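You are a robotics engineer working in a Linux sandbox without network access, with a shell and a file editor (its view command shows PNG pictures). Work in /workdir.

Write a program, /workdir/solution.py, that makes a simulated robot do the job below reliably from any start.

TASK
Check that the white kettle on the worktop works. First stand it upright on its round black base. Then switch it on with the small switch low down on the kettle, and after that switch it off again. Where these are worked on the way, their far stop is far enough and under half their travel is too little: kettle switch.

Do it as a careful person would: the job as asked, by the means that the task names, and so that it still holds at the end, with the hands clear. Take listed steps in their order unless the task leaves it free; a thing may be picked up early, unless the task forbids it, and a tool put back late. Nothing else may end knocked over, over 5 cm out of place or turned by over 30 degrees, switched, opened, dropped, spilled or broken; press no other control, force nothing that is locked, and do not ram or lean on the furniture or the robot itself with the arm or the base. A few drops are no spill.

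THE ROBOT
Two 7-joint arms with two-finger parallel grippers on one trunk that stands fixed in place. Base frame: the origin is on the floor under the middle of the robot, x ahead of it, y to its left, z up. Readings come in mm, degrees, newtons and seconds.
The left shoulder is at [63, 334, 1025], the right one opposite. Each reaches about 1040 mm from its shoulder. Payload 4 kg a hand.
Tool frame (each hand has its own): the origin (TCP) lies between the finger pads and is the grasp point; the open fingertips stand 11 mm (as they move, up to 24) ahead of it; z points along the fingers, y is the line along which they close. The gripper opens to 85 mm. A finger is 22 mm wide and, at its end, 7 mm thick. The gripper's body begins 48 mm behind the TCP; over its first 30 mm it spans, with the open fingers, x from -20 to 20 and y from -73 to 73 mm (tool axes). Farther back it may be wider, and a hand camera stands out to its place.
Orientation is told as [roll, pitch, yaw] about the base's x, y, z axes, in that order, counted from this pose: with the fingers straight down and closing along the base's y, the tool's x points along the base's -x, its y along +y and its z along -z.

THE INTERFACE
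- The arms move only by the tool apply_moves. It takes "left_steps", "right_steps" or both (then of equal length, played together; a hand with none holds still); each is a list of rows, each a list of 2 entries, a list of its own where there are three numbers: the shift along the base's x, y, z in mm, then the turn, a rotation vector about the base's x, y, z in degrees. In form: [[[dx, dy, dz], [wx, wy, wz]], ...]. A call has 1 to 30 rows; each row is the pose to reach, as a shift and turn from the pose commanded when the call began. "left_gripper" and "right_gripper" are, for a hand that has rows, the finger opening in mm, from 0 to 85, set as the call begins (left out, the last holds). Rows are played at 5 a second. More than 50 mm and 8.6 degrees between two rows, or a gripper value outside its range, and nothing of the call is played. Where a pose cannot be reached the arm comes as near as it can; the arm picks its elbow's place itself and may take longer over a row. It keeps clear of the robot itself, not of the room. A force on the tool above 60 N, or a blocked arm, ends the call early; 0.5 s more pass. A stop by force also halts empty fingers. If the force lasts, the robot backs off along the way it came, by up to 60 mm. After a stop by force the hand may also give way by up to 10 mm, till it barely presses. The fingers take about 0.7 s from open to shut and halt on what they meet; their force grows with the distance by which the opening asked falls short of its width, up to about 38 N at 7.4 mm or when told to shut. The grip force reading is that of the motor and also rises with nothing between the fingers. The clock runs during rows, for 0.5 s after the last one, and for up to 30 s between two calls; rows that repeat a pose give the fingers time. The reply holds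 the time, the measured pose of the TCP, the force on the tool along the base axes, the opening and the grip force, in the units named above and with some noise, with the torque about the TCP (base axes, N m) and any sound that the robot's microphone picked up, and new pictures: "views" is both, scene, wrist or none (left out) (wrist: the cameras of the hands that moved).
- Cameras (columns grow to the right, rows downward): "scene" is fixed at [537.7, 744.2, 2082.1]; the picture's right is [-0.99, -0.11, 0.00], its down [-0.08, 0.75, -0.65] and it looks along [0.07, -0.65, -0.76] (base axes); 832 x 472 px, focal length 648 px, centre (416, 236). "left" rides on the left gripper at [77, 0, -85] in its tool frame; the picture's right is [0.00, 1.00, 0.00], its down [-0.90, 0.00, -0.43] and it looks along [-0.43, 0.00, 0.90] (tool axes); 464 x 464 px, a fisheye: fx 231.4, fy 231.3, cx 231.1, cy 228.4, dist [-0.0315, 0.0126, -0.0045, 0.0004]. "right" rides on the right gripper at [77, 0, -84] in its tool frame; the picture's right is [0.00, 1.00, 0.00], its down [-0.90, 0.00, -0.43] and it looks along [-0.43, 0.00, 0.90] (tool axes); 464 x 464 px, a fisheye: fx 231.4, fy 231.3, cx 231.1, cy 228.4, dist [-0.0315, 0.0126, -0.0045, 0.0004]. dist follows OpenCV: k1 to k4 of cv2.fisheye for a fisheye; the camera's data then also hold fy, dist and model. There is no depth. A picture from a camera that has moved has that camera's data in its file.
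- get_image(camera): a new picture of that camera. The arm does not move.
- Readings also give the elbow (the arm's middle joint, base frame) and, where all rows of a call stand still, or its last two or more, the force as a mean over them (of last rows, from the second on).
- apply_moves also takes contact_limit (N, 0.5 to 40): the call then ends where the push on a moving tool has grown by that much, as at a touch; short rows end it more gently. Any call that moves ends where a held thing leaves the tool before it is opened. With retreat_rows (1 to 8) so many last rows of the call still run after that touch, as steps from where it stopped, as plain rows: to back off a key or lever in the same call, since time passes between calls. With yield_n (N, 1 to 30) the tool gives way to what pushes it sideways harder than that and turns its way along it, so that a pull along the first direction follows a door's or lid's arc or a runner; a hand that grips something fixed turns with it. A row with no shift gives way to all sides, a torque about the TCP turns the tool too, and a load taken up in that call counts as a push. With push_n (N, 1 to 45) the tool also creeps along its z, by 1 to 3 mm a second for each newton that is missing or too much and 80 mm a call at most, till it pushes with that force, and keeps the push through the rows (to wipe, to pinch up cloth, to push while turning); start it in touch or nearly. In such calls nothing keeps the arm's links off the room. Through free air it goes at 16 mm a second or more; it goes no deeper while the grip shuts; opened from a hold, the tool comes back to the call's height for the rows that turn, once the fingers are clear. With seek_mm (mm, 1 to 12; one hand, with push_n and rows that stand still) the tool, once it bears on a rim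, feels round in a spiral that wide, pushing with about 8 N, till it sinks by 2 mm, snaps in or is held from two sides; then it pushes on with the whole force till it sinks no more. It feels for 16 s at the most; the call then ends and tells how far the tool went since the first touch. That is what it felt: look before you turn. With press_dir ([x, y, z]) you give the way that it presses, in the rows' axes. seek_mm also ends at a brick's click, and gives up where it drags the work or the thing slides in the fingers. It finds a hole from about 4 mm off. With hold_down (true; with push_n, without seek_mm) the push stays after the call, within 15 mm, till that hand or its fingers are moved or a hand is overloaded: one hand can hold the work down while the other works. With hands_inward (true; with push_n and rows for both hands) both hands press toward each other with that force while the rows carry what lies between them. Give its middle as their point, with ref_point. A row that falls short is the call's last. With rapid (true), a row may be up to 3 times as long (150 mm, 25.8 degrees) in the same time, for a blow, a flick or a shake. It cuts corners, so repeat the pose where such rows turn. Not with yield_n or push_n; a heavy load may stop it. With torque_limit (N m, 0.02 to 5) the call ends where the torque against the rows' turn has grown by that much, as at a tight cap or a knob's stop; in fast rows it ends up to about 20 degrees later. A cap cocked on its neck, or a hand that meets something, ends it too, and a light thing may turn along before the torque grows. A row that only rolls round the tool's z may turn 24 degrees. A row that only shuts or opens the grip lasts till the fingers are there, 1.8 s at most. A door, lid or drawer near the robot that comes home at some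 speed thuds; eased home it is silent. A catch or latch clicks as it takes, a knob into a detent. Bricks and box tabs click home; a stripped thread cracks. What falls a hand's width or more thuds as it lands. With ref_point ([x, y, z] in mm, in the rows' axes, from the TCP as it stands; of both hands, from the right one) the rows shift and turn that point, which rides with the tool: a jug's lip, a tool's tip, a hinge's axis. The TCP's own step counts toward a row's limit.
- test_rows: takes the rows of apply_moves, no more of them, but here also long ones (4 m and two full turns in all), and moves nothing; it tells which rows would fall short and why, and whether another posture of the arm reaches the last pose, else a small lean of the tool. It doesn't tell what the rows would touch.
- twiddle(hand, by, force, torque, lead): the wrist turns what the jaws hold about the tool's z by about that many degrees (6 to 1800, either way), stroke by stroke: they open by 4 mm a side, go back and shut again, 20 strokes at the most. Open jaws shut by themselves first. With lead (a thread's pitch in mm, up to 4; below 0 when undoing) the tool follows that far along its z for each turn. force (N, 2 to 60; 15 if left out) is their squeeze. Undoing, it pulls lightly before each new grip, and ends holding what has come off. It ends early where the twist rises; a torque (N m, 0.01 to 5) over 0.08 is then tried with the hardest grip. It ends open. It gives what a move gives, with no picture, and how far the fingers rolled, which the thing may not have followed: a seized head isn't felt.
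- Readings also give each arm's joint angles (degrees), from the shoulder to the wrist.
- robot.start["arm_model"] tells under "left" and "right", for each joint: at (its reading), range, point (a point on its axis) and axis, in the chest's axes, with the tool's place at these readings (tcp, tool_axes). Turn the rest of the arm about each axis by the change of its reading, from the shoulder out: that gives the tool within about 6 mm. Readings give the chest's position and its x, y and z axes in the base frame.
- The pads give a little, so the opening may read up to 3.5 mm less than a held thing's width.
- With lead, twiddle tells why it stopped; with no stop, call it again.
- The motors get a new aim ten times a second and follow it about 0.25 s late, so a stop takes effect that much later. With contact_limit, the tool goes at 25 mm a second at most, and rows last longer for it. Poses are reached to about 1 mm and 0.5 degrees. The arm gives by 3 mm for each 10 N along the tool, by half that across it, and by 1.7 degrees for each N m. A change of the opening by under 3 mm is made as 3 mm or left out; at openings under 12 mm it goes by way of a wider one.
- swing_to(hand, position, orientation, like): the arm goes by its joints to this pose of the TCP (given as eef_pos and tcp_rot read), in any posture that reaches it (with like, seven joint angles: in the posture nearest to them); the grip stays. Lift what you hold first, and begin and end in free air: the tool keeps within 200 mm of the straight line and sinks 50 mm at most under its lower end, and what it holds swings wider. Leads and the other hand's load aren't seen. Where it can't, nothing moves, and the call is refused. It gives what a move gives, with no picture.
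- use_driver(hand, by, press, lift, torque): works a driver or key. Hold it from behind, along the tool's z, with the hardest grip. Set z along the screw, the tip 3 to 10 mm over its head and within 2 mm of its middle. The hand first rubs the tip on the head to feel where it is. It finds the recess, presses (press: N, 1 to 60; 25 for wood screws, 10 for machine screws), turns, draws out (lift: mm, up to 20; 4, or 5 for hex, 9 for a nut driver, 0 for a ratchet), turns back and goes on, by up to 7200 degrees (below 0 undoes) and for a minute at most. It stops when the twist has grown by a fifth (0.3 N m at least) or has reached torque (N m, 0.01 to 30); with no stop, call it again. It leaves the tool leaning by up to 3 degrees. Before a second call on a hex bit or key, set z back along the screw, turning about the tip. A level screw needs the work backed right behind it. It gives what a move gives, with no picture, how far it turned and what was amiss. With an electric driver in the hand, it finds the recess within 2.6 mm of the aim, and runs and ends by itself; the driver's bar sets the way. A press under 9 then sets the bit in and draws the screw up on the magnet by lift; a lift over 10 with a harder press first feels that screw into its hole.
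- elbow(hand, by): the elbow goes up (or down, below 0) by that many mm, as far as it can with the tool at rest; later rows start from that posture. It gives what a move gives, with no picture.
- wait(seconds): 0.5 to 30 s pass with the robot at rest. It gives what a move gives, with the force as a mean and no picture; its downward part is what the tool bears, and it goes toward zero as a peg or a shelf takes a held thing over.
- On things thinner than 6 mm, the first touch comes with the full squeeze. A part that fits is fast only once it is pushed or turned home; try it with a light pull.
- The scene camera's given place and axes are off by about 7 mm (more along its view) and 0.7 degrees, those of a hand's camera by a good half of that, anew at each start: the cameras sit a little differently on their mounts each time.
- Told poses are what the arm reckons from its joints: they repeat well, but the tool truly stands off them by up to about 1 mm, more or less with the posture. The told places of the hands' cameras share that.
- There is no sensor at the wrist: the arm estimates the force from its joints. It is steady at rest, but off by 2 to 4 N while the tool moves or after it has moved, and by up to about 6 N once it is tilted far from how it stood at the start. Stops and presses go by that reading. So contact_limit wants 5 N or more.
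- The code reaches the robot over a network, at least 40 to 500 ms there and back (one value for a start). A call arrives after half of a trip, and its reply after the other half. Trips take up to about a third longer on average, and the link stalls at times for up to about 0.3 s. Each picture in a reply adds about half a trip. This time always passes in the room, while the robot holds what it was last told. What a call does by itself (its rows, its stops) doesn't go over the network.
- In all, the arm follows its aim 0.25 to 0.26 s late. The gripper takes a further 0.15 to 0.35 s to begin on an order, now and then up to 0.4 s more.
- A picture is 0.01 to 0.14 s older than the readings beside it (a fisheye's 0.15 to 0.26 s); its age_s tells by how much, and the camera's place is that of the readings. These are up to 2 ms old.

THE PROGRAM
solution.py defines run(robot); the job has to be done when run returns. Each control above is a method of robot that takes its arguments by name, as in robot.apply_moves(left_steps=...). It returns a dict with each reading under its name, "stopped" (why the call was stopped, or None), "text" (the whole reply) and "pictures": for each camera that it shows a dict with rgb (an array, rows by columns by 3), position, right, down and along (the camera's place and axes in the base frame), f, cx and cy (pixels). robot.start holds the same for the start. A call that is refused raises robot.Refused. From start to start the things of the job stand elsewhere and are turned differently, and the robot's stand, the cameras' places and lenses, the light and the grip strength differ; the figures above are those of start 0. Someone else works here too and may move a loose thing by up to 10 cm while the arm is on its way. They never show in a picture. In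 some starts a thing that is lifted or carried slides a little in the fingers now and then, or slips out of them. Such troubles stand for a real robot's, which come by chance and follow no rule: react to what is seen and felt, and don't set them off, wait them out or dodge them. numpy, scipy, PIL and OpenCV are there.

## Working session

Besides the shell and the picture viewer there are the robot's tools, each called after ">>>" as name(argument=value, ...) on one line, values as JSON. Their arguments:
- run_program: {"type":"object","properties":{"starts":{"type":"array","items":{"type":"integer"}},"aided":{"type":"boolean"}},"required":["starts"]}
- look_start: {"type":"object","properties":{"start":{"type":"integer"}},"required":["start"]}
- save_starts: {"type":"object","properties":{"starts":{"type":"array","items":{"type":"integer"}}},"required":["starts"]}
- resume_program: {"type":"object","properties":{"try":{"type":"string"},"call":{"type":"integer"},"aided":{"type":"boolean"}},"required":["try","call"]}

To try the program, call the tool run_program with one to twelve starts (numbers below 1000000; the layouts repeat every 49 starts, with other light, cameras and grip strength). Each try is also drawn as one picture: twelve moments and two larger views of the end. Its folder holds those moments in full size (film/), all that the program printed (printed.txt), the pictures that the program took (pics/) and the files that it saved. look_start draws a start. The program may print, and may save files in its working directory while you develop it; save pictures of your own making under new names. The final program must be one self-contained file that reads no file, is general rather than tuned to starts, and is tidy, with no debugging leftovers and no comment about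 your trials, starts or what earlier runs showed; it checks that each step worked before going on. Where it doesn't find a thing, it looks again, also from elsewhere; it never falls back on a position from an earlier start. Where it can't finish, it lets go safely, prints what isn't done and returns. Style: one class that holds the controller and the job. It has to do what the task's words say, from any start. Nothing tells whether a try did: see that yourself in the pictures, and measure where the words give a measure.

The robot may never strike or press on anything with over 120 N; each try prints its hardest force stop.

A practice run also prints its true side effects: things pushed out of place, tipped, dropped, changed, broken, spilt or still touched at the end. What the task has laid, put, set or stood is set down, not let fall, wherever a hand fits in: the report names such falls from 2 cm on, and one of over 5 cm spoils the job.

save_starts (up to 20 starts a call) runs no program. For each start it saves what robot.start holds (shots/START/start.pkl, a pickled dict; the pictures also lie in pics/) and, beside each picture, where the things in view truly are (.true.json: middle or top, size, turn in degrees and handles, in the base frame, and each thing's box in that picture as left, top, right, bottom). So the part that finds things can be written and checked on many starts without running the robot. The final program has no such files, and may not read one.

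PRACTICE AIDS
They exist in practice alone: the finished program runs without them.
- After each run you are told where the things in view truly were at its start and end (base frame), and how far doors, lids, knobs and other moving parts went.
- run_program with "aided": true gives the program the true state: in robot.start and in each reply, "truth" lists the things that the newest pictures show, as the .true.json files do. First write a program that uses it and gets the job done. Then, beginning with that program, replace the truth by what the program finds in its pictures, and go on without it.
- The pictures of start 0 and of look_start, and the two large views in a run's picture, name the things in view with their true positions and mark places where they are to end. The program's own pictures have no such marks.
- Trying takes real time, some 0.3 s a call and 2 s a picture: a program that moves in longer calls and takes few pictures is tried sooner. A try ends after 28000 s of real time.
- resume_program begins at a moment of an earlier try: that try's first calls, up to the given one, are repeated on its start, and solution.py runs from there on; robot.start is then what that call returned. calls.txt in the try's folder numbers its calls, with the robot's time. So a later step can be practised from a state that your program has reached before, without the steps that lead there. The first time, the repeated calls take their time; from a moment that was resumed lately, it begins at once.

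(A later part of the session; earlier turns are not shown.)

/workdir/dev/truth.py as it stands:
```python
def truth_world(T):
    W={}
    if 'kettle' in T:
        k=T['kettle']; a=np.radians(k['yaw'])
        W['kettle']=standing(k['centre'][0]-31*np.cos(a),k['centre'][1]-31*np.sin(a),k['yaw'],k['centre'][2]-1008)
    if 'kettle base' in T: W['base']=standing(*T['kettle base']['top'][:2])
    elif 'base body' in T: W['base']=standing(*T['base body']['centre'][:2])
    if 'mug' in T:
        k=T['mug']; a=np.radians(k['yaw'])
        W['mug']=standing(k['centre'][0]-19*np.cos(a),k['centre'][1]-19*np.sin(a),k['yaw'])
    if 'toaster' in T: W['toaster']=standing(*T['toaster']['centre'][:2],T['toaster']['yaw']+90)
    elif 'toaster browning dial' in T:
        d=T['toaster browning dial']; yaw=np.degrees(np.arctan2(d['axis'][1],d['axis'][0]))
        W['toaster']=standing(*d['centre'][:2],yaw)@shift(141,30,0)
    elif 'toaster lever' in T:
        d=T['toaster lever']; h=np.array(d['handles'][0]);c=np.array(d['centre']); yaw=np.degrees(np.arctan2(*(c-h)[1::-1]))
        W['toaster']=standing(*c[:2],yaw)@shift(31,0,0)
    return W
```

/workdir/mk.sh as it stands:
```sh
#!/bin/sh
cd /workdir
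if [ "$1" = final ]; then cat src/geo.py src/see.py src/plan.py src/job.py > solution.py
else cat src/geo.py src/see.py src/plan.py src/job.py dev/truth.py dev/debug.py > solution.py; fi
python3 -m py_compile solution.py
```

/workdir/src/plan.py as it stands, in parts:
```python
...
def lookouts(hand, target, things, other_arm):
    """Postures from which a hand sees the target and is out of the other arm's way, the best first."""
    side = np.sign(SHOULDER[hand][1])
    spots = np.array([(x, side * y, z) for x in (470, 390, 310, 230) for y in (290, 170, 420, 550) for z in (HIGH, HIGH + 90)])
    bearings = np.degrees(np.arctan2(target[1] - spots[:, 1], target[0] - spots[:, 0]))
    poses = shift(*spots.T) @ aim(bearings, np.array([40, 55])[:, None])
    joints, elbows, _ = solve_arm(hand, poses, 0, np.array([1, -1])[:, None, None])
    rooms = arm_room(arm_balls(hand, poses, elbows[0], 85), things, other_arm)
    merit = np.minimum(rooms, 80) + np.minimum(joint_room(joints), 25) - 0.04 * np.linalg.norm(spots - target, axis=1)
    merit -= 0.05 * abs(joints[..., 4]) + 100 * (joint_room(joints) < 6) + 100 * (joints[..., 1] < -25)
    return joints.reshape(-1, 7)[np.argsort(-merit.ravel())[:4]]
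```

```bash
cd /workdir && sed -i 's/solve_arm(hand, poses, 0, np.array(\[1, -1\])\[:, None, None\])/solve_arm(hand, poses, np.zeros((2, 1, 1, 1)), np.array([1, -1])[:, None, None])/' src/plan.py && python3 dev/glance.py
```

```text
0 k:2/0 b:2/0 t:5/0 m:11/110 [ 470  170 1290] q[ -4 -13  76] (1, 114) [ 470 -170 1290] q[-5 -4 74] (1, 70) 1.2 0.0
1 k:2/0 b:1/0 t:8/1 m:11/14 [ 470  170 1290] q[-5  0 73] (1, 114) [ 470 -170 1290] q[ -3 -18  78] (1, 115) 1.2 0.0
2 k:3/1 b:4/0 t:11/0 m:12/90 [ 470  170 1290] q[-3 18 78] (1, 81) [ 470 -170 1290] q[ -1 -22  81] (1, 114) 1.2 0.0
3 k:2/0 b:2/0 t:5/1 m:7/4 [ 470  170 1290] q[ -3 -18  78] (1, 113) [ 470 -170 1290] q[-5 -3 74] (2, 43) 2.3 0.1
4 k:1/0 b:1/0 t:8/2 m:6/72 [ 470  170 1290] q[-4 10 75] (1, 115) [ 470 -170 1290] q[ -3 -15  77] (1, 114) 2.5 0.0
5 k:3/0 b:4/0 t:5/0 m:14/16 [ 470  170 1290] q[-5  1 73] (1, 114) [ 470 -170 1290] q[ -4 -13  76] (1, 115) 2.3 0.0
6 k:2/0 b:2/0 t:0/0 m:18/109 [ 470  170 1290] q[ -2 -19  79] (1, 113) [ 470 -170 1290] q[-5  7 74] (1, 115) 1.1 0.0
7 k:2/0 b:6/0 t:4/3 m:6/128 [ 470  170 1290] q[ -1 -23  81] (1, 109) [ 470 -170 1290] q[-5  6 74] (1, 114) 1.2 0.0
8 k:0/1 b:3/0 t:5/0 m:14/89 [ 470  170 1290] q[ -3 -17  77] (1, 115) [ 470 -170 1290] q[-5 -4 74] (1, 115) 2.2 0.0
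9 k:3/0 b:4/0 t:0/0 m:11/1 [ 470  170 1290] q[-5  4 74] (1, 114) [ 470 -170 1290] q[ -3 -16  77] (1, 115) 1.9 0.0
10 k:3/0 b:4/0 t:-- m:11/149 [ 470  170 1290] q[-5 -6 74] (1, 115) [ 470 -170 1290] q[ -4 -14  76] (1, 115) 1.3 0.0
11 k:1/0 b:3/0 t:0/0 m:7/7 [ 470  170 1290] q[ -3 -18  78] (1, 115) [ 470 -170 1290] q[-5 -1 73] (1, 114) 2.3 0.0
12 k:6/1 b:-- t:7/0 m:15/82 [ 470  170 1290] q[ -1 -24  82] (1, 114) [ 470 -170 1290] q[ -4 -11  75] (1, 115) 2.5 0.0
13 k:2/0 b:2/0 t:5/0 m:4/75 [ 470  170 1290] q[-5 -5 74] (1, 115) [ 470 -170 1290] q[ -3 -16  77] (1, 113) 2.3 0.0
14 k:1/0 b:2/0 t:0/0 m:8/11 [ 470  550 1290] q[  1 -20  79] (1, 104) [ 390 -170 1290] q[ -4 -50  95] (1, 108) 1.3 0.0
15 k:4/1 b:6/0 t:5/2 m:11/7 [ 470  170 1290] q[-5  6 74] (1, 115) [ 470 -170 1290] q[ -2 -19  79] (1, 115) 1.2 0.0
16 k:2/0 b:7/0 t:-- m:14/88 [ 470  170 1290] q[-5  6 74] (1, 108) [ 470 -170 1290] q[ -2 -20  79] (1, 115) 2.2 0.0
17 k:2/0 b:2/0 t:5/0 m:10/111 [ 470  170 1290] q[ -4 -14  76] (1, 115) [ 470 -170 1290] q[-4 11 75] (1, 114) 1.4 0.0
18 k:2/0 b:3/0 t:7/5 m:12/49 [ 470  170 1290] q[-3 16 77] (1, 115) [ 470 -170 1290] q[ -2 -21  80] (1, 114) 1.3 0.0
19 k:1/0 b:1/0 t:0/0 m:14/13 [ 470  170 1290] q[-3 18 78] (1, 81) [ 470 -170 1290] q[ -1 -22  81] (1, 115) 1.2 0.0
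20 k:2/0 b:2/0 t:0/0 m:4/14 [ 470  170 1290] q[ -3 -18  78] (1, 115) [ 470 -170 1290] q[-5 -7 74] (1, 115) 1.3 0.0
21 k:3/0 b:2/0 t:4/1 m:7/6 [ 470  170 1290] q[ -4 -12  75] (1, 114) [ 470 -170 1290] q[-5  0 73] (1, 114) 1.3 0.0
22 k:1/1 b:3/0 t:0/0 m:14/14 [ 470  170 1290] q[-4  9 75] (1, 114) [ 470 -170 1290] q[ -3 -15  77] (1, 114) 2.4 0.0
23 k:7/1 b:9/0 t:18/0 m:22/108 [ 470  170 1290] q[ -3 -17  77] (1, 114) [ 470 -170 1290] q[-4  9 74] (1, 115) 2.3 0.0
24 k:2/0 b:2/0 t:0/0 m:9/47 [ 470  170 1290] q[-5  4 74] (1, 115) [ 470 -170 1290] q[ -4 -12  75] (1, 115) 1.3 0.0
25 k:2/0 b:2/0 t:5/1 m:11/146 [ 470  170 1290] q[-4 -8 74] (1, 115) [ 470 -170 1290] q[-5 -3 74] (1, 113) 1.3 0.0
26 k:2/0 b:7/0 t:5/5 m:8/8 [ 470  170 1290] q[-4 13 76] (1, 115) [ 470 -170 1290] q[ -2 -20  79] (1, 115) 2.1 0.0
27 k:2/0 b:10/0 t:5/0 m:16/95 [ 470  170 1290] q[ -4 -10  75] (1, 114) [ 470 -170 1290] q[ -4 -13  76] (1, 115) 2.2 0.0
28 k:3/0 b:5/0 t:-- m:14/88 [ 470  170 1290] q[-4 11 75] (1, 115) [ 470 -170 1290] q[ -3 -17  77] (1, 115) 1.2 0.0
29 k:2/0 b:13/0 t:0/0 m:13/10 [ 470  170 1290] q[-5 -2 73] (1, 114) [ 470 -170 1290] q[ -4 -11  75] (1, 115) 2.4 0.0
30 k:2/0 b:2/0 t:0/0 m:7/103 [ 470  170 1290] q[-2 19 78] (1, 91) [ 470 -170 1290] q[ -3 -17  78] (1, 114) 1.2 0.0
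31 k:2/0 b:3/0 t:-- m:9/86 [ 470  290 1290] q[ -7 -15  77] (1, 115) [ 470 -170 1290] q[  2 -28  87] (1, 115) 1.3 0.0
32 k:1/0 b:0/0 t:5/0 m:8/115 [ 470  170 1290] q[-5 -7 74] (1, 110) [ 470 -170 1290] q[-5 -3 74] (1, 114) 1.3 0.0
33 k:1/0 b:1/0 t:108/5 m:13/44 [ 470  170 1290] q[-5 -6 74] (1, 115) [ 470 -170 1290] q[-4 -9 74] (1, 115) 2.2 0.0
34 k:1/0 b:7/0 t:4/1 m:7/79 [ 470  170 1290] q[ -4 -10  75] (1, 114) [ 470 -170 1290] q[-5  1 73] (1, 104) 2.1 0.0
35 k:1/0 b:4/0 t:6/2 m:5/72 [ 470  170 1290] q[-4 -9 75] (1, 114) [ 470 -170 1290] q[ -4 -12  76] (1, 83) 1.3 0.0
36 k:2/0 b:2/0 t:6/2 m:5/52 [ 470  170 1290] q[ -3 -18  78] (1, 115) [ 470 -170 1290] q[-4 12 76] (1, 109) 1.1 0.0
37 k:3/0 b:5/0 t:0/0 m:9/148 [ 470  170 1290] q[-4 12 75] (1, 113) [ 470 -170 1290] q[ -3 -17  78] (1, 114) 1.2 0.0
38 k:3/0 b:3/0 t:0/0 m:5/90 [ 470  170 1290] q[-4  8 74] (1, 105) [ 470 -170 1290] q[ -2 -19  79] (1, 115) 1.3 0.0
39 k:1/1 b:0/0 t:3/1 m:12/101 [ 470  170 1290] q[-4  9 74] (1, 96) [ 470 -170 1290] q[ -1 -22  81] (1, 115) 1.3 0.0
40 k:1/0 b:4/0 t:2/3 m:5/67 [ 470  170 1290] q[  1 -26  84] (1, 92) [ 470 -170 1290] q[-5  2 73] (1, 96) 1.2 0.0
41 k:1/0 b:2/0 t:1/2 m:12/147 [ 470  170 1290] q[-5 -3 74] (1, 114) [ 470 -170 1290] q[ -3 -18  78] (1, 110) 1.2 0.0
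42 k:2/0 b:2/0 t:7/0 m:11/75 [ 470  170 1290] q[-5  1 73] (1, 115) [ 470 -170 1290] q[ -3 -18  78] (1, 115) 1.1 0.0
43 k:11/1 b:36/0 t:11/1 m:0/0 [ 470  290 1290] q[-7 14 77] (1, 114) [ 390 -170 1290] q[ -9 -27  87] (1, 81) 2.3 0.0
44 k:0/0 b:1/0 t:0/0 m:12/14 [ 470  170 1290] q[-4  9 74] (1, 113) [ 470 -170 1290] q[  0 -25  83] (1, 113) 1.2 0.0
45 k:2/0 b:2/0 t:-- m:15/3 [ 470  170 1290] q[ -2 -19  79] (1, 114) [ 470 -170 1290] q[-5 -3 74] (1, 112) 1.2 0.0
46 k:2/1 b:3/0 t:7/3 m:8/102 [ 470  170 1290] q[ -2 -19  79] (1, 114) [ 470 -170 1290] q[-5 -5 74] (1, 64) 1.3 0.0
47 k:3/0 b:3/0 t:5/0 m:15/88 [ 470  170 1290] q[-1 23 81] (1, 91) [ 470 -170 1290] q[  2 -28  87] (1, 114) 2.2 0.0
48 k:4/0 b:5/0 t:9/1 m:9/26 [ 470  170 1290] q[-5 -3 74] (1, 115) [ 470 -170 1290] q[-5 -5 74] (1, 115) 1.2 0.0
```

```bash
cd /workdir && python3 - <<'E'
p=open('src/plan.py').read()
p=p.replace("    merit -= 0.05 * abs(joints[..., 4])","    merit -= 12 * (abs(spots[:, 1]) < 200) + 0.05 * abs(joints[..., 4])")
open('src/plan.py','w').write(p)
E
./mk.sh
```

```text
(no output)
```

>>> run_program(starts=[0,9,2,42,4,8], aided=true)

```text
start 0: the program ran to its end; ended at 489 s after 242 calls; force stops 0; side effects: kettle base was pushed out of place; picture: runs/012_start0/film.png
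truly, at the start (base frame, mm): kettle middle [560.0, -219.0, 1008.0], turned -79.0 degrees; kettle base top [965.0, 116.0, 927.0], turned 54.0 degrees; kettle switch middle [470.0, -261.0, 932.0], turned to -0.0 degrees (shut 0.0, open 14.0); kettle lid middle [555.0, -191.0, 1109.0], turned to -0.0 degrees (shut 0.0, open 82.0); mug middle [633.0, 105.0, 957.0], turned 155.0 degrees; toaster browning dial middle [678.0, -421.0, 948.0], turned to 100.0 degrees (shut 0.0, open 250.0)
truly, at the end (base frame, mm): kettle middle [885.0, 86.0, 1008.0], turned -164.0 degrees; kettle base top [1041.0, 203.0, 927.0], turned 39.0 degrees; kettle switch middle [836.0, 173.0, 932.0], turned to 0.0 degrees (shut 0.0, open 14.0); kettle lid middle [912.0, 93.0, 1109.0], turned to -0.0 degrees (shut 0.0, open 82.0); kettle base cord middle [1053.0, -9.0, 962.0]; kettle base middle [1041.0, 203.0, 921.0], turned 129.0 degrees; mug middle [633.0, 105.0, 957.0], turned 155.0 degrees; toaster browning dial middle [678.0, -421.0, 948.0], turned to 100.0 degrees (shut 0.0, open 250.0); toaster lever middle [790.0, -401.0, 1036.0], slid to -0.0 (shut 0.0, open 76.0); kettle base plug middle [1085.0, -186.0, 1080.0], turned -95.0 degrees
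truly, parts that move: kettle switch turns from 0 (shut) to 14 (open) degrees: -0 at the start, -0 to -0 on the way, 0 at the end; kettle lid turns from 0 (shut) to 82 (open) degrees: -0 at the start, -0 to -0 on the way, -0 at the end; toaster browning dial turns from 0 (shut) to 250 (open) degrees: 100 at the start, 100 to 100 on the way, 100 at the end; toaster lever slides from 0 (shut) to 76 (open) mm: -0 at the start, -0 to -0 on the way, -0 at the end; top pantry unit drawer slides from 0 (shut) to 475 (open) mm: 0 at the start, 0 to 0 on the way, 0 at the end; toaster cancel button slides from 0 (shut) to 2 (open) mm: -0 at the start, -0 to -0 on the way, -0 at the end; tap lever turns from 0 (shut) to 40 (open) degrees: -0 at the start, -0 to -0 on the way, -0 at the end; tap spout turns from 0 (shut) to 60 (open) degrees: 0 at the start, 0 to 0 on the way, 0 at the end
Setback: the base has been moved
Setback: the base has been moved
Setback: the kettle is not to be seen
Setback: the kettle is not to be seen
Setback: the kettle is not to be seen
Setback: the left arm finds no free way
Setback: the kettle is not to be seen
Setback: the kettle is not to be seen
Not done: stand the kettle on its base, switch it on, switch it off

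start 9: the program ran to its end; ended at 167 s after 74 calls; force stops 0; side effects: none; picture: runs/012_start9/film.png
truly, at the start (base frame, mm): kettle middle [622.0, -32.0, 1008.0], turned 177.0 degrees; kettle base top [894.0, 185.0, 927.0], turned -78.0 degrees; kettle switch middle [604.0, 66.0, 932.0], turned to -0.0 degrees (shut 0.0, open 14.0); mug middle [642.0, 253.0, 957.0], turned 164.0 degrees; kettle lid middle [650.0, -34.0, 1109.0], turned to -0.0 degrees (shut 0.0, open 82.0)
truly, at the end (base frame, mm): kettle middle [864.0, 186.0, 1024.0], turned 179.0 degrees; kettle switch middle [842.0, 283.0, 948.0], turned to 0.0 degrees (shut 0.0, open 14.0); kettle lid middle [892.0, 185.0, 1125.0], turned to -0.0 degrees (shut 0.0, open 82.0); mug middle [642.0, 253.0, 957.0], turned 164.0 degrees; kettle base middle [900.0, 184.0, 921.0], turned 16.0 degrees
truly, parts that move: kettle switch turns from 0 (shut) to 14 (open) degrees: -0 at the start, -0 to 14 on the way, 0 at the end; kettle lid turns from 0 (shut) to 82 (open) degrees: -0 at the start, -0 to -0 on the way, -0 at the end; toaster browning dial turns from 0 (shut) to 250 (open) degrees: 100 at the start, 100 to 100 on the way, 100 at the end; top pantry unit drawer slides from 0 (shut) to 475 (open) mm: 0 at the start, 0 to 0 on the way, 0 at the end; toaster lever slides from 0 (shut) to 76 (open) mm: -0 at the start, -0 to -0 on the way, -0 at the end; toaster cancel button slides from 0 (shut) to 2 (open) mm: -0 at the start, -0 to -0 on the way, -0 at the end; tap lever turns from 0 (shut) to 40 (open) degrees: -0 at the start, -0 to -0 on the way, -0 at the end
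Setback: the base has been moved
The kettle stands on its base and has been switched on and off.

start 2: the program ran to its end; ended at 218 s after 113 calls; force stops 0; side effects: none; picture: runs/012_start2/film.png
truly, at the start (base frame, mm): kettle middle [782.0, 24.0, 1008.0], turned 44.0 degrees; kettle base top [788.0, 312.0, 927.0], turned -169.0 degrees; kettle switch middle [866.0, -30.0, 932.0], turned to -0.0 degrees (shut 0.0, open 14.0); mug middle [588.0, 258.0, 957.0], turned 165.0 degrees; kettle lid middle [761.0, 5.0, 1109.0], turned to -0.0 degrees (shut 0.0, open 82.0)
truly, at the end (base frame, mm): kettle middle [764.0, 298.0, 1024.0], turned -149.0 degrees; kettle switch middle [694.0, 369.0, 948.0], turned to 0.0 degrees (shut 0.0, open 14.0); kettle lid middle [788.0, 312.0, 1125.0], turned to -0.0 degrees (shut 0.0, open 82.0); mug middle [588.0, 258.0, 957.0], turned 165.0 degrees; toaster browning dial middle [726.0, -251.0, 948.0], turned to 100.0 degrees (shut 0.0, open 250.0); kettle base middle [791.0, 313.0, 921.0], turned -78.0 degrees; toaster lever middle [833.0, -211.0, 1036.0], slid to -0.0 (shut 0.0, open 76.0)
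truly, parts that move: kettle switch turns from 0 (shut) to 14 (open) degrees: -0 at the start, -0 to 14 on the way, 0 at the end; kettle lid turns from 0 (shut) to 82 (open) degrees: -0 at the start, -0 to -0 on the way, -0 at the end; toaster browning dial turns from 0 (shut) to 250 (open) degrees: 100 at the start, 100 to 100 on the way, 100 at the end; toaster lever slides from 0 (shut) to 76 (open) mm: -0 at the start, -0 to -0 on the way, -0 at the end; top pantry unit drawer slides from 0 (shut) to 475 (open) mm: 0 at the start, 0 to 0 on the way, 0 at the end; toaster cancel button slides from 0 (shut) to 2 (open) mm: -0 at the start, -0 to -0 on the way, -0 at the end; tap lever turns from 0 (shut) to 40 (open) degrees: -0 at the start, -0 to -0 on the way, -0 at the end
The kettle stands on its base and has been switched on and off.

start 42: the program ran to its end; ended at 426 s after 199 calls; force stops 0; side effects: none; picture: runs/012_start42/film.png
truly, at the start (base frame, mm): kettle middle [572.0, -39.0, 1008.0], turned -11.0 degrees; kettle base top [957.0, 167.0, 927.0], turned 104.0 degrees; kettle switch middle [578.0, -138.0, 932.0], turned to -0.0 degrees (shut 0.0, open 14.0); kettle lid middle [545.0, -33.0, 1109.0], turned to -0.0 degrees (shut 0.0, open 82.0); mug middle [586.0, 211.0, 957.0], turned 165.0 degrees
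truly, at the end (base frame, mm): kettle middle [538.0, -54.0, 1008.0], turned -94.0 degrees; kettle base top [957.0, 167.0, 927.0], turned 104.0 degrees; kettle switch middle [440.0, -71.0, 932.0], turned to 0.0 degrees (shut 0.0, open 14.0); kettle lid middle [540.0, -26.0, 1109.0], turned to -0.0 degrees (shut 0.0, open 82.0); mug middle [586.0, 211.0, 957.0], turned 165.0 degrees; toaster browning dial middle [726.0, -299.0, 948.0], turned to 100.0 degrees (shut 0.0, open 250.0)
truly, parts that move: kettle switch turns from 0 (shut) to 14 (open) degrees: -0 at the start, -0 to -0 on the way, 0 at the end; kettle lid turns from 0 (shut) to 82 (open) degrees: -0 at the start, -0 to -0 on the way, -0 at the end; toaster browning dial turns from 0 (shut) to 250 (open) degrees: 100 at the start, 100 to 100 on the way, 100 at the end; toaster lever slides from 0 (shut) to 76 (open) mm: -0 at the start, -0 to -0 on the way, -0 at the end; top pantry unit drawer slides from 0 (shut) to 475 (open) mm: 0 at the start, 0 to 0 on the way, 0 at the end; toaster cancel button slides from 0 (shut) to 2 (open) mm: -0 at the start, -0 to -0 on the way, -0 at the end
Setback: the kettle is not to be seen
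Setback: the kettle is not to be seen
Setback: the right arm finds no free way
Setback: the kettle is not to be seen
Setback: the kettle is not to be seen
Setback: the right arm finds no free way
Setback: the kettle is not to be seen
Setback: the kettle is not to be seen
Not done: stand the kettle on its base, switch it on, switch it off

start 4: the program ran to its end; ended at 148 s after 90 calls; force stops 0; side effects: none; picture: runs/012_start4/film.png
truly, at the start (base frame, mm): kettle middle [747.0, -20.0, 1008.0], turned 171.0 degrees; kettle base top [877.0, 229.0, 927.0], turned 140.0 degrees; kettle switch middle [738.0, 79.0, 932.0], turned to -0.0 degrees (shut 0.0, open 14.0); mug middle [593.0, 254.0, 957.0], turned 162.0 degrees; kettle lid middle [775.0, -25.0, 1109.0], turned to -0.0 degrees (shut 0.0, open 82.0); toaster browning dial middle [702.0, -263.0, 948.0], turned to 100.0 degrees (shut 0.0, open 250.0)
truly, at the end (base frame, mm): kettle middle [849.0, 226.0, 1024.0], turned -170.0 degrees; kettle switch middle [809.0, 317.0, 948.0], turned to 0.0 degrees (shut 0.0, open 14.0); kettle lid middle [877.0, 231.0, 1125.0], turned to -0.0 degrees (shut 0.0, open 82.0); mug middle [593.0, 254.0, 957.0], turned 162.0 degrees; toaster browning dial middle [702.0, -263.0, 948.0], turned to 100.0 degrees (shut 0.0, open 250.0); toaster lever middle [810.0, -230.0, 1036.0], slid to -0.0 (shut 0.0, open 76.0); kettle base middle [877.0, 229.0, 921.0], turned -130.0 degrees; tap spout middle [917.0, 752.0, 1182.0], turned to 0.0 degrees (shut 0.0, open 60.0)
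truly, parts that move: kettle switch turns from 0 (shut) to 14 (open) degrees: -0 at the start, -0 to 14 on the way, 0 at the end; kettle lid turns from 0 (shut) to 82 (open) degrees: -0 at the start, -0 to -0 on the way, -0 at the end; toaster browning dial turns from 0 (shut) to 250 (open) degrees: 100 at the start, 100 to 100 on the way, 100 at the end; toaster lever slides from 0 (shut) to 76 (open) mm: -0 at the start, -0 to -0 on the way, -0 at the end; top pantry unit drawer slides from 0 (shut) to 475 (open) mm: 0 at the start, 0 to 0 on the way, 0 at the end; tap lever turns from 0 (shut) to 40 (open) degrees: -0 at the start, -0 to -0 on the way, -0 at the end; tap spout turns from 0 (shut) to 60 (open) degrees: 0 at the start, 0 to 0 on the way, 0 at the end
The kettle stands on its base and has been switched on and off.

start 8: the program ran to its end; ended at 460 s after 191 calls; force stops 0; side effects: none; picture: runs/012_start8/film.png
truly, at the start (base frame, mm): kettle middle [612.0, -80.0, 1008.0], turned -96.0 degrees; kettle base top [856.0, -42.0, 927.0], turned -149.0 degrees; kettle switch middle [513.0, -92.0, 932.0], turned to -0.0 degrees (shut 0.0, open 14.0); kettle lid middle [615.0, -52.0, 1109.0], turned to -0.0 degrees (shut 0.0, open 82.0); mug middle [616.0, 196.0, 957.0], turned 164.0 degrees
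truly, at the end (base frame, mm): kettle middle [617.0, -88.0, 1008.0], turned -102.0 degrees; kettle base top [856.0, -42.0, 927.0], turned -149.0 degrees; kettle switch middle [518.0, -92.0, 932.0], turned to 0.0 degrees (shut 0.0, open 14.0); kettle lid middle [623.0, -61.0, 1109.0], turned to -0.0 degrees (shut 0.0, open 82.0); mug middle [616.0, 196.0, 957.0], turned 164.0 degrees; toaster lever middle [849.0, -280.0, 1036.0], slid to -0.0 (shut 0.0, open 76.0); toaster browning dial middle [741.0, -317.0, 948.0], turned to 100.0 degrees (shut 0.0, open 250.0)
truly, parts that move: kettle switch turns from 0 (shut) to 14 (open) degrees: -0 at the start, -0 to -0 on the way, 0 at the end; kettle lid turns from 0 (shut) to 82 (open) degrees: -0 at the start, -0 to -0 on the way, -0 at the end; toaster browning dial turns from 0 (shut) to 250 (open) degrees: 100 at the start, 100 to 100 on the way, 100 at the end; toaster lever slides from 0 (shut) to 76 (open) mm: -0 at the start, -0 to -0 on the way, -0 at the end; top pantry unit drawer slides from 0 (shut) to 475 (open) mm: 0 at the start, 0 to 0 on the way, 0 at the end
Setback: the kettle is not to be seen
Setback: the kettle is not to be seen
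Setback: the kettle is not to be seen
Setback: the kettle is not to be seen
Setback: the kettle is not to be seen
Setback: the kettle is not to be seen
Setback: the kettle is not to be seen
Setback: the kettle is not to be seen
Not done: stand the kettle on its base, switch it on, switch it off
```

```bash
cd /workdir; cut -c1-200 runs/012_start9/log.txt
```

```text
   0.0 LOOK0 k q0.88 [651.9 -36.2 909.3] y177 t0.5 err[-1.1 -2.5 -0.7  0.1] ; b q0.72 [891.3 182.4 908.3] y0 t0.8 err[-2.7 -2.6 -1.7  0. ] tt0 1.6s
   0.0    spot toaster [ 905. -220.] 5.0 true 
   0.0    spot mug [650. 245.] 165.0 true (array([660., 248.]), np.float64(164.0))
   7.7   swing l 0 [ 470  290 1290] F [0.5, 0.1, -0.1] g 85.1 q [-10  -4   3  75 -26  84  46]  
  19.6   swing r 0 [ 470 -290 1290] F [1.6, 0.0, -0.5] g 85.1 q [-24  -2   4  84 -49  87  77]  
  19.6 LOOK1 k q0.90 [653.7 -33.2 909. ] y177 t0.4 err[ 0.7  0.5 -1.   0. ] ; b q0.77 [893.3 185.  909.2] y0 t0.5 err[-0.7 -0.  -0.8  0. ] tt0 0.1s
  19.6    spot toaster [ 905. -220.] 5.0 true 
  19.6    spot mug [655. 250.] 165.0 true (array([660., 248.]), np.float64(164.0))
  19.6 PLAN left carry to -180 n14 (12.0, 20.0) lean 0
  19.6 REFUSED swing_to it found no way there; nothing moved
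  28.5   swing l 0 [ 368 -129 1359] F [1.2, -1.6, 2.1] g 85.1 q [ 63  -8   1 113 -34 -18  30]  
  28.5 REFUSED swing_to it found no way there; nothing moved
  31.1   swing l 0 [ 383  -86 1102] F [0.8, -2.7, 1.1] g 85.1 q [ 79   2  19 129 -46 -19   5]  
  35.6   swing l 0 [ 476   11 1290] F [-2.2, -3.1, 1.8] g 85.1 q [ 70  16   2 120 -62 -88  27]  
  35.6 LOOK2 k q0.87 [653.4 -32.6 909.8] y177 t0.2 err[ 0.5  1.  -0.2  0. ] ; b q0.75 [892.7 186.1 909.6] y0 t0.4 err[-1.3  1.1 -0.4  0. ] tt0 0.1s
  47.0   apply l 9 [ 524  -26 1088] F [-0.8, -3.3, 1.5] g 50.6 q [ 65  35  -1 120 -65 -79  23]  left joints allow a turn about the tool's z of: [160.0, -220.0]
  47.0 LOOK3 k q0.86 [652.8 -33.2 909.9] y177 t0.1 err[-0.1  0.4 -0.1 -0.1] ; b q0.79 [892.5 185.4 910.2] y0 t0.3 err[-1.5  0.4  0.2  0. ] tt0 0.1s
  51.6   apply l 3 [ 568  -28 1089] F [-2.9, -2.8, 1.3] g 50.6 q [ 60  36   1 116 -60 -75  24]  left joints allow a turn about the tool's z of: [160.0, -230.0]
  53.7   apply l 3 [ 568  -28 1089] F [-2.5, -2.5, 1.4] g 24.0 q [ 60  36   1 116 -60 -75  24]  left joints allow a turn about the tool's z of: [160.0, -230.0]
  56.3   apply l 5 [ 569  -28 1126] F [-0.1, -3.2, -11.3] g 24.0 q [ 61  33   2 115 -59 -75  27]  left joints allow a turn about the tool's z of: [160.0, -240.0]
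  56.3 LOOK4 k q0.83 [657.1 -33.1 949.7] y177 t1.0 err[ 2.2 -0.4  0.7 -0.1] ; b q0.78 [893.2 185.3 909.9] y0 t0.4 err[-0.8  0.3 -0.1  0. ] tt1 0.2s
  62.0   apply l 14 [ 698   84 1116] F [-1.2, -1.8, -10.8] g 24.0 q [ 42  33   8 113 -38 -60  16]  left joints allow a turn about the tool's z of: [350.0, -340.0]
  62.0 LOOK5 k q0.81 [777.2  82.  934.9] y178 t2.0 err[-2.8  1.1 -1.1  0.1] ; b q0.71 [893.5 185.3 910.4] y0 t0.5 err[-0.5  0.3  0.4  0. ] tt2 0.1s
  67.2   apply l 12 [ 809  185 1113] F [-2.9, -3.3, -10.8] g 24.0 q [ 26  38  11 102 -22 -50   8]  left joints allow a turn about the tool's z of: [350.0, -340.0]
  67.2 LOOK6 k q0.86 [885.4 184.3 930.4] y180 t2.8 err[-3.6  0.3 -1.6 -0.1] ; b q0.75 [909.7 186.8 910.3] y0 t0.6 err[-0.3  1.8  0.3  0. ] tt3 0.2s
  67.2 SETBACK RuntimeError: the base has been moved
  72.5   apply l 21 [ 809  187 1105] F [-0.1, -3.5, -9.3] g 24.0 q [ 25  42  11 103 -22 -59   6]  left joints allow a turn about the tool's z of: [360.0, -340.0] | stopped in row 12 (left hand): the f
  75.3   apply l 3 [ 808  186 1105] F [0.6, -2.7, 2.9] g 50.6 q [ 25  42  10 103 -22 -58   6]  left joints allow a turn about the tool's z of: [360.0, -340.0]
  85.8   apply l 10 [ 717  195 1290] F [-1.0, -3.9, 3.2] g 50.6 q [ 29  24  11 112 -23 -65   9]  left joints allow a turn about the tool's z of: [350.0, -340.0]
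  93.9   swing l 0 [ 470  290 1290] F [0.7, -1.3, 0.1] g 50.6 q [ 1 -8  1 80 -8 74 13]  
  96.0   apply l 3 [ 470  290 1290] F [2.0, -0.4, 0.5] g 85.1 q [ 1 -8  1 79 -8 75 13]  left joints allow a turn about the tool's z of: [170.0, -190.0]
  97.9   swing r 0 [ 470 -290 1290] F [2.8, 1.5, -0.1] g 85.1 q [-19   1  -1  71 -31  92  60]  
  97.9 LOOK7 k q0.94 [895.3 186.4 925. ] y180 t0.1 err[ 0.3  0.4 -1.  -0.4] ; b q0.84 [899.8 185.  909.3] y0 t0.6 err[-10.2  -0.   -0.7   0. ] tt0 0.2s
  97.9    spot toaster [ 905. -220.] 5.0 true (array([ 907., -219.]), np.float64(4.0))
  97.9    spot mug [655. 245.] 165.0 true (array([660., 248.]), np.float64(164.0))
  97.9 PLAN left switch dip 46 None lean 0
 104.8   swing l 0 [ 773  320 1290] F [1.1, -0.5, 1.6] g 85.1 q [-19  38  -1  35 -51  78  85]  
 104.8 LOOK8 k q0.91 [895.7 186.7 925.5] y180 t0.2 err[ 0.7  0.7 -0.5 -0.4] ; b q0.66 [899.1 184.1 909.8] y0 t1.0 err[-10.9  -0.9  -0.2   0. ] tt0 1.2s
 121.1   apply l 12 [819 321 988] F [2.2, 0.2, -0.4] g 50.6 q [-15  59   3  36 -46  77  84]  left joints allow a turn about the tool's z of: [100.0, -260.0]
 121.1 LOOK9 k q0.87 [895.5 186.  925.3] y179 t0.1 err[ 0.5 -0.  -0.7 -0.6] ; b q0.82 [900.4 184.5 909. ] y0 t0.4 err[-9.6 -0.5 -1.   0. ] tt0 0.1s
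 125.7   apply l 3 [835 293 953] F [1.5, -0.2, 1.3] g 50.6 q [-12  63   2  34 -46  74  83]  left joints allow a turn about the tool's z of: [100.0, -260.0]
 127.8   apply l 3 [835 294 954] F [1.5, 0.8, 1.8] g 25.9 q [-12  63   2  34 -46  74  83]  left joints allow a turn about the tool's z of: [100.0, -260.0]
 128.8   apply l 1 [835 294 951] F [2.5, 0.6, 1.0] g 25.9 q [-14  63   0  38 -48  72  88]  left joints allow a turn about the tool's z of: [90.0, -260.0]
 130.0   apply l 1 [835 294 947] F [1.5, -2.1, 3.2] g 25.9 q [-16  63  -3  41 -52  69  92]  left joints allow a turn about the tool's z of: [90.0, -270.0]
 131.0   apply l 1 [836 294 945] F [1.2, -0.8, 1.5] g 25.9 q [-18  64  -5  43 -54  68  96]  left joints allow a turn about the tool's z of: [80.0, -270.0]
 132.1   apply l 1 [836 294 941] F [2.3, -1.4, 2.1] g 25.9 q [-19  64  -7  45 -56  67  99]  left joints allow a turn about the tool's z of: [80.0, -270.0] | heard: click
 134.0   apply l 3 [836 294 941] F [2.0, -1.1, 1.3] g 49.9 q [-19  65  -7  44 -56  68  98]  left joints allow a turn about the tool's z of: [80.0, -270.0]
 135.4   apply l 2 [815 327 965] F [0.3, 0.1, 0.6] g 49.9 q [-22  61  -7  48 -55  70 100]  left joints allow a turn about the tool's z of: [80.0, -280.0]
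 135.4 LOOK10 k q0.87 [895.6 185.8 925.3] y179 t0.2 err[ 0.6  0.3 -0.7 -0. ] ; b q0.80 [900.2 184.2 909.3] y0 t0.3 err[-9.8 -0.8 -0.7  0. ] tt0 0.1s
 135.4 SWITCH [0.2, 0.42, 0.73] true 14.0
 140.1   apply l 3 [837 293 942] F [3.2, -1.0, 1.4] g 49.9 q [-19  65  -8  44 -55  68  98]  left joints allow a turn about the tool's z of: [80.0, -270.0]
 142.2   apply l 3 [836 293 942] F [2.4, -1.7, 1.4] g 25.9 q [-19  65  -8  44 -55  68  98]  left joints allow a turn about the tool's z of: [80.0, -270.0]
 143.2   apply l 1 [837 293 946] F [1.0, -1.3, 0.4] g 25.9 q [-17  64  -5  41 -52  69  94]  left joints allow a turn about the tool's z of: [90.0, -270.0]
 144.3   apply l 1 [836 293 949] F [1.8, -0.6, 0.5] g 25.9 q [-15  64  -3  38 -49  71  89]  left joints allow a turn about the tool's z of: [90.0, -270.0]
 145.3   apply l 1 [836 293 952] F [3.4, 0.9, 1.8] g 25.9 q [-14  64  -1  36 -47  73  86]  left joints allow a turn about the tool's z of: [90.0, -260.0]
 146.4   apply l 1 [836 293 955] F [2.4, -1.0, 0.3] g 25.9 q [-13  64   1  32 -45  75  82]  left joints allow a turn about the tool's z of: [100.0, -260.0] | heard: click
 148.2   apply l 3 [837 293 955] F [2.3, -2.1, 1.1] g 49.9 q [-12  64   1  33 -45  74  83]  left joints allow a turn about the tool's z of: [100.0, -260.0]
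 149.5   apply l 2 [820 321 988] F [3.3, -1.3, 1.1] g 49.9 q [-15  61   1  33 -44  78  83]  left joints allow a turn about the tool's z of: [100.0, -260.0]
 149.5 LOOK11 k q0.86 [895.7 185.7 925.1] y179 t0.2 err[ 0.7  0.3 -0.9  0. ] ; b q0.77 [900.5 184.2 909. ] y0 t0.3 err[-9.5 -0.8 -1.   0. ] tt0 0.1s
 149.5 SWITCH [0.54, 0.48, 0.37] true 0.0
 165.2   apply l 14 [ 757  347 1288] F [1.4, -1.1, 1.2] g 49.9 q [-22  40  -2  29 -49  85  83]  left joints allow a turn about the tool's z of: [90.0, -260.0]
 165.2 LOOK12 k q0.92 [896.2 186.3 924.9] y179 t0.1 err[ 1.2  0.8 -1.1  0.3] ; b q0.64 [900.8 182.7 909.5] y0 t0.6 err[-9.2 -2.3 -0.5  0. ] tt0 1.4s
 165.2    spot mug [660. 265.] 180.0 true (array([660., 248.]), np.float64(164.0))
```

```bash
cd /workdir && head -28 runs/012_start8/log.txt | cut -c1-200; echo; grep -v "  swing\|  apply" runs/012_start0/log.txt | head -30 | cut -c1-200
```

```text
   0.0 LOOK0 k q0.93 [615.1 -49.6 909.3] y-97 t0.5 err[-0.1 -0.4 -0.7 -0.7] ; b q0.60 [853.9 -39.9 908.8] y0 t8.6 err[-2.1  2.1 -1.2  0. ] tt0 1.7s
   0.0    spot toaster [ 875. -285.] 5.0 true 
   0.0    spot mug [620. 190.] 75.0 true (array([634., 191.]), np.float64(164.0))
   6.2   swing l 0 [ 470  290 1290] F [0.4, 1.4, -1.1] g 85.2 q [-27  -1   2  83 -49  88  78]  
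  12.0   swing r 0 [ 470 -290 1290] F [-0.9, -0.3, 1.5] g 85.2 q [  6  -2  21  74 -29  88  54] ('like', array([-16,  -1,   0,  73, -29,  88,  55])) 
  12.0 LOOK1 k q0.90 [616.9 -47.6 910.1] y-97 t0.2 err[ 1.6  1.6  0.1 -0.7] ; b q0.80 [858.3 -41.9 911. ] y0 t0.4 err[2.3 0.1 1.  0. ] tt0 0.5s
  12.0    spot toaster [ 880. -280.] 5.0 true (array([ 880., -279.]), np.float64(3.0))
  12.0    spot mug [630. 195.] 165.0 true (array([634., 191.]), np.float64(164.0))
  12.0 PLAN right carry to 170 n17 (12.0, 20.0) lean 0
  20.1   swing r 0 [ 798 -421 1378] F [0.7, 0.1, 6.2] g 85.2 q [-25  20 -15  82  50 -19  -4]  
  24.5   swing r 0 [ 541 -194 1290] F [0.8, -0.3, 0.3] g 85.2 q [-41  33 -33  88 101 -93 -45]  
  24.5 LOOK2 k q0.93 [616.7 -47.6 910.2] y-97 t0.3 err[ 1.5  1.5  0.2 -0.7] ; b q0.80 [858.  -41.8 911. ] y0 t0.4 err[2.  0.2 1.  0. ] tt0 0.1s
  35.0   apply r 9 [ 601 -175 1089] F [1.6, 0.2, 3.2] g 50.0 q [-31  50 -25  88 109 -83 -48]  right joints allow a turn about the tool's z of: [130.0, -260.0]
  35.0 LOOK3 k q0.85 [616.  -47.8 910.8] y-97 t0.1 err[ 0.7  1.4  0.8 -0.6] ; b q0.79 [857.2 -42.  911.1] y0 t0.2 err[ 1.2 -0.   1.1  0. ] tt0 0.1s
  38.4   apply r 3 [ 606 -132 1090] F [-0.3, -1.6, 1.9] g 50.0 q [-27  50 -26  89 106 -79 -46]  right joints allow a turn about the tool's z of: [130.0, -260.0]
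  40.3   apply r 3 [ 606 -132 1090] F [-0.9, -1.8, 1.5] g 24.0 q [-27  50 -26  89 106 -79 -46]  right joints allow a turn about the tool's z of: [130.0, -260.0]
  42.0   apply r 5 [ 608 -132 1126] F [2.3, 0.2, -6.7] g 24.0 q [-29  48 -29  88 105 -79 -49]  right joints allow a turn about the tool's z of: [120.0, -270.0]
  42.0 LOOK4 k q0.37 [617.4 -49.  946.6] y-97 t0.3 err[ 1.7 14.3 16.6  0.1] ; b q0.80 [856.9 -41.9 911.5] y0 t0.3 err[0.9 0.1 1.5 0. ] tt12 0.3s
  42.0 SETBACK RuntimeError: the kettle is not to be seen
  44.8   apply r 21 [ 608 -132 1112] F [-0.1, 0.8, -9.1] g 23.6 q [-29  50 -28  89 105 -79 -48]  right joints allow a turn about the tool's z of: [130.0, -260.0] | stopped in row 5 (right hand): the f
  47.5   apply r 3 [ 608 -133 1112] F [0.6, -0.2, 2.1] g 50.4 q [-29  50 -28  89 105 -79 -48]  right joints allow a turn about the tool's z of: [130.0, -260.0]
  57.6   apply r 11 [ 545 -192 1293] F [1.5, -0.4, 1.1] g 50.4 q [-40  35 -34  87 100 -93 -46]  right joints allow a turn about the tool's z of: [130.0, -220.0]
  63.7   swing r 0 [ 745 -530 1346] F [0.0, 1.7, 5.9] g 50.4 q [-29  15 -17  78  27  12  11]  
  68.4   swing r 0 [ 470 -290 1290] F [0.7, -0.3, 0.4] g 50.4 q [-22  -1  -5  72 -29  89  54]  
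  70.2   apply r 3 [ 470 -290 1290] F [1.0, 1.2, 0.0] g 85.2 q [-22  -1  -5  73 -30  89  55]  right joints allow a turn about the tool's z of: [230.0, -120.0]
  70.2 LOOK5 k q0.89 [618.6 -50.8 910.5] y-97 t0.1 err[ 0.8  1.5  0.5 -0.2] ; b q0.79 [857.5 -41.7 911.2] y0 t0.3 err[1.5 0.3 1.2 0. ] tt0 0.2s
  70.2    spot toaster [ 880. -280.] 5.0 true (array([ 880., -278.]), np.float64(4.0))
  70.2    spot mug [630. 190.] 165.0 true (array([634., 191.]), np.float64(164.0))

   0.0 LOOK0 k q0.87 [ 555.7 -188.2  909.6] y-79 t0.2 err[ 1.6  0.4 -0.4 -0.1] ; b q0.83 [965.5 118.1 909.6] y0 t0.2 err[ 0.5  2.1 -0.4  0. ] tt0 1.1s
   0.0    spot toaster [ 825. -400.] -5.0 true (array([ 821., -404.]), np.float64(-5.0))
   0.0    spot mug [640. 100.] 45.0 true (array([650.,  97.]), np.float64(155.0))
  12.1 LOOK1 k q0.89 [ 553.1 -187.6  910.4] y-79 t0.2 err[-1.   1.   0.4  0.2] ; b q0.87 [965.3 115.  908.6] y-0 t0.5 err[ 0.3 -1.  -1.4  0. ] tt0 0.1s
  12.1    spot toaster [ 820. -405.] -5.0 true (array([ 821., -404.]), np.float64(-5.0))
  12.1    spot mug [640. 105.] 150.0 true (array([650.,  97.]), np.float64(155.0))
  12.1 PLAN right turn -20 (12.0, 20.0) lean 0
  21.5 LOOK2 k q0.84 [ 553.5 -187.5  910.4] y-79 t0.1 err[-0.6  1.   0.4  0.1] ; b q0.86 [965.2 115.3 908.9] y-0 t0.5 err[ 0.2 -0.7 -1.1  0. ] tt0 0.1s
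  30.5 LOOK3 k q0.76 [ 553.9 -188.2  910.5] y-79 t0.2 err[-0.2  0.4  0.5 -0.1] ; b q0.87 [965.1 115.3 909.1] y0 t0.3 err[ 0.1 -0.7 -0.9  0. ] tt0 0.1s
  50.0 LOOK4 k q0.86 [ 552.8 -188.2  910.5] y-99 t0.2 err[-0.1  0.2  0.5  0.3] ; b q0.86 [964.9 115.1 909.1] y-0 t0.5 err[-0.1 -0.9 -0.9  0. ] tt0 0.1s
  50.0 PLAN right carry to -160 n22 (12.0, 20.0) lean 0
  62.8 LOOK5 k q0.89 [ 553.  -188.3  910. ] y-99 t0.2 err[0.2 0.  0.  0.3] ; b q0.87 [964.8 115.3 909.3] y0 t0.4 err[-0.2 -0.7 -0.7  0. ] tt0 0.1s
  73.8 LOOK6 k q0.76 [ 552.6 -188.1  910.3] y-99 t0.1 err[-0.2  0.3  0.3  0.3] ; b q0.88 [964.5 115.2 909.6] y0 t0.3 err[-0.5 -0.8 -0.4  0. ] tt0 0.1s
  81.6 LOOK7 k q0.74 [ 552.5 -189.6  947.4] y-99 t0.5 err[-1.4 -0.2  0.4  0.4] ; b q0.87 [964.7 115.2 909.1] y0 t0.2 err[-0.3 -0.8 -0.9  0. ] tt0 0.1s
  86.8 LOOK8 k q0.80 [687.7 -87.7 945.3] y-119 t1.0 err[-1.3  0.2 -0.7 -0.2] ; b q0.86 [964.7 116.  909. ] y0 t0.2 err[-0.3 -0.  -1.   0. ] tt1 0.2s
  92.1 LOOK9 k q0.83 [809.9   5.8 918.3] y-139 t6.2 err[-7.5 -5.6 -2.7  0. ] ; b q0.85 [966.2 114.7 908.8] y0 t0.2 err[ 1.2 -1.3 -1.2  0. ] tt6 0.2s
  95.3 LOOK10 k q0.86 [836.   33.1 916.9] y-142 t5.4 err[-6.5 -5.  -3.1  0.4] ; b q0.85 [984.6 128.8 909. ] y0 t0.0 err[ 0.6 -0.2 -1.   0. ] tt6 0.2s
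  95.3 SETBACK RuntimeError: the base has been moved
 124.4 LOOK11 k q0.93 [845.3  39.3 909.5] y-142 t0.3 err[ 0.8  0.2 -0.5  0.2] ; b q0.85 [985.8 129.5 908.6] y0 t0.1 err[ 0.8 -0.5 -1.4  0. ] tt0 0.2s
 124.4    spot toaster [ 820. -405.] -5.0 true (array([ 821., -403.]), np.float64(-5.0))
 124.4    spot mug [645. 100.] 150.0 true (array([650.,  97.]), np.float64(155.0))
 124.4 PLAN right carry to -160 n8 (12.0, 20.0) lean 0
 132.2 REFUSED swing_to it found no way there; nothing moved
 137.8 LOOK12 k q0.92 [845.1  39.7 910. ] y-142 t0.2 err[0.7 0.6 0.  0.3] ; b q0.84 [986.  129.5 908.7] y0 t0.1 err[ 1.  -0.5 -1.3  0. ] tt0 0.1s
 148.5 LOOK13 k q0.89 [844.3  39.4 910.5] y-142 t0.2 err[-0.1  0.3  0.5  0.1] ; b q0.84 [985.4 129.2 909. ] y0 t0.1 err[ 0.4 -0.8 -1.   0. ] tt0 0.1s
 156.2 LOOK14 k q0.86 [845.1  27.6 915.2] y-143 t2.7 err[-2.6 -2.  -0.8  0.1] ; b q0.85 [986.7 131.3 906.7] y0 t0.2 err[ 1.7  1.3 -3.3  0. ] tt3 0.2s
 159.3 LOOK15 k q0.87 [856.2  40.2 916.7] y-146 t5.0 err[-6.5 -3.1 -2.3  0.3] ; b q0.85 [1003.4  141.2  908.9] y0 t0.2 err[ 1.4 -0.8 -1.1  0. ] tt5 0.2s
 159.3 SETBACK RuntimeError: the base has been moved
 187.0 LOOK16 k q0.95 [864.6  44.6 909.2] y-147 t0.3 err[ 0.6 -0.3 -0.8 -0. ] ; b q0.84 [1002.2  141.5  908.8] y0 t0.1 err[ 0.2 -0.5 -1.2  0. ] tt0 0.2s
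 187.0    spot toaster [ 820. -400.] -5.0 true (array([ 821., -403.]), np.float64(-5.0))
```

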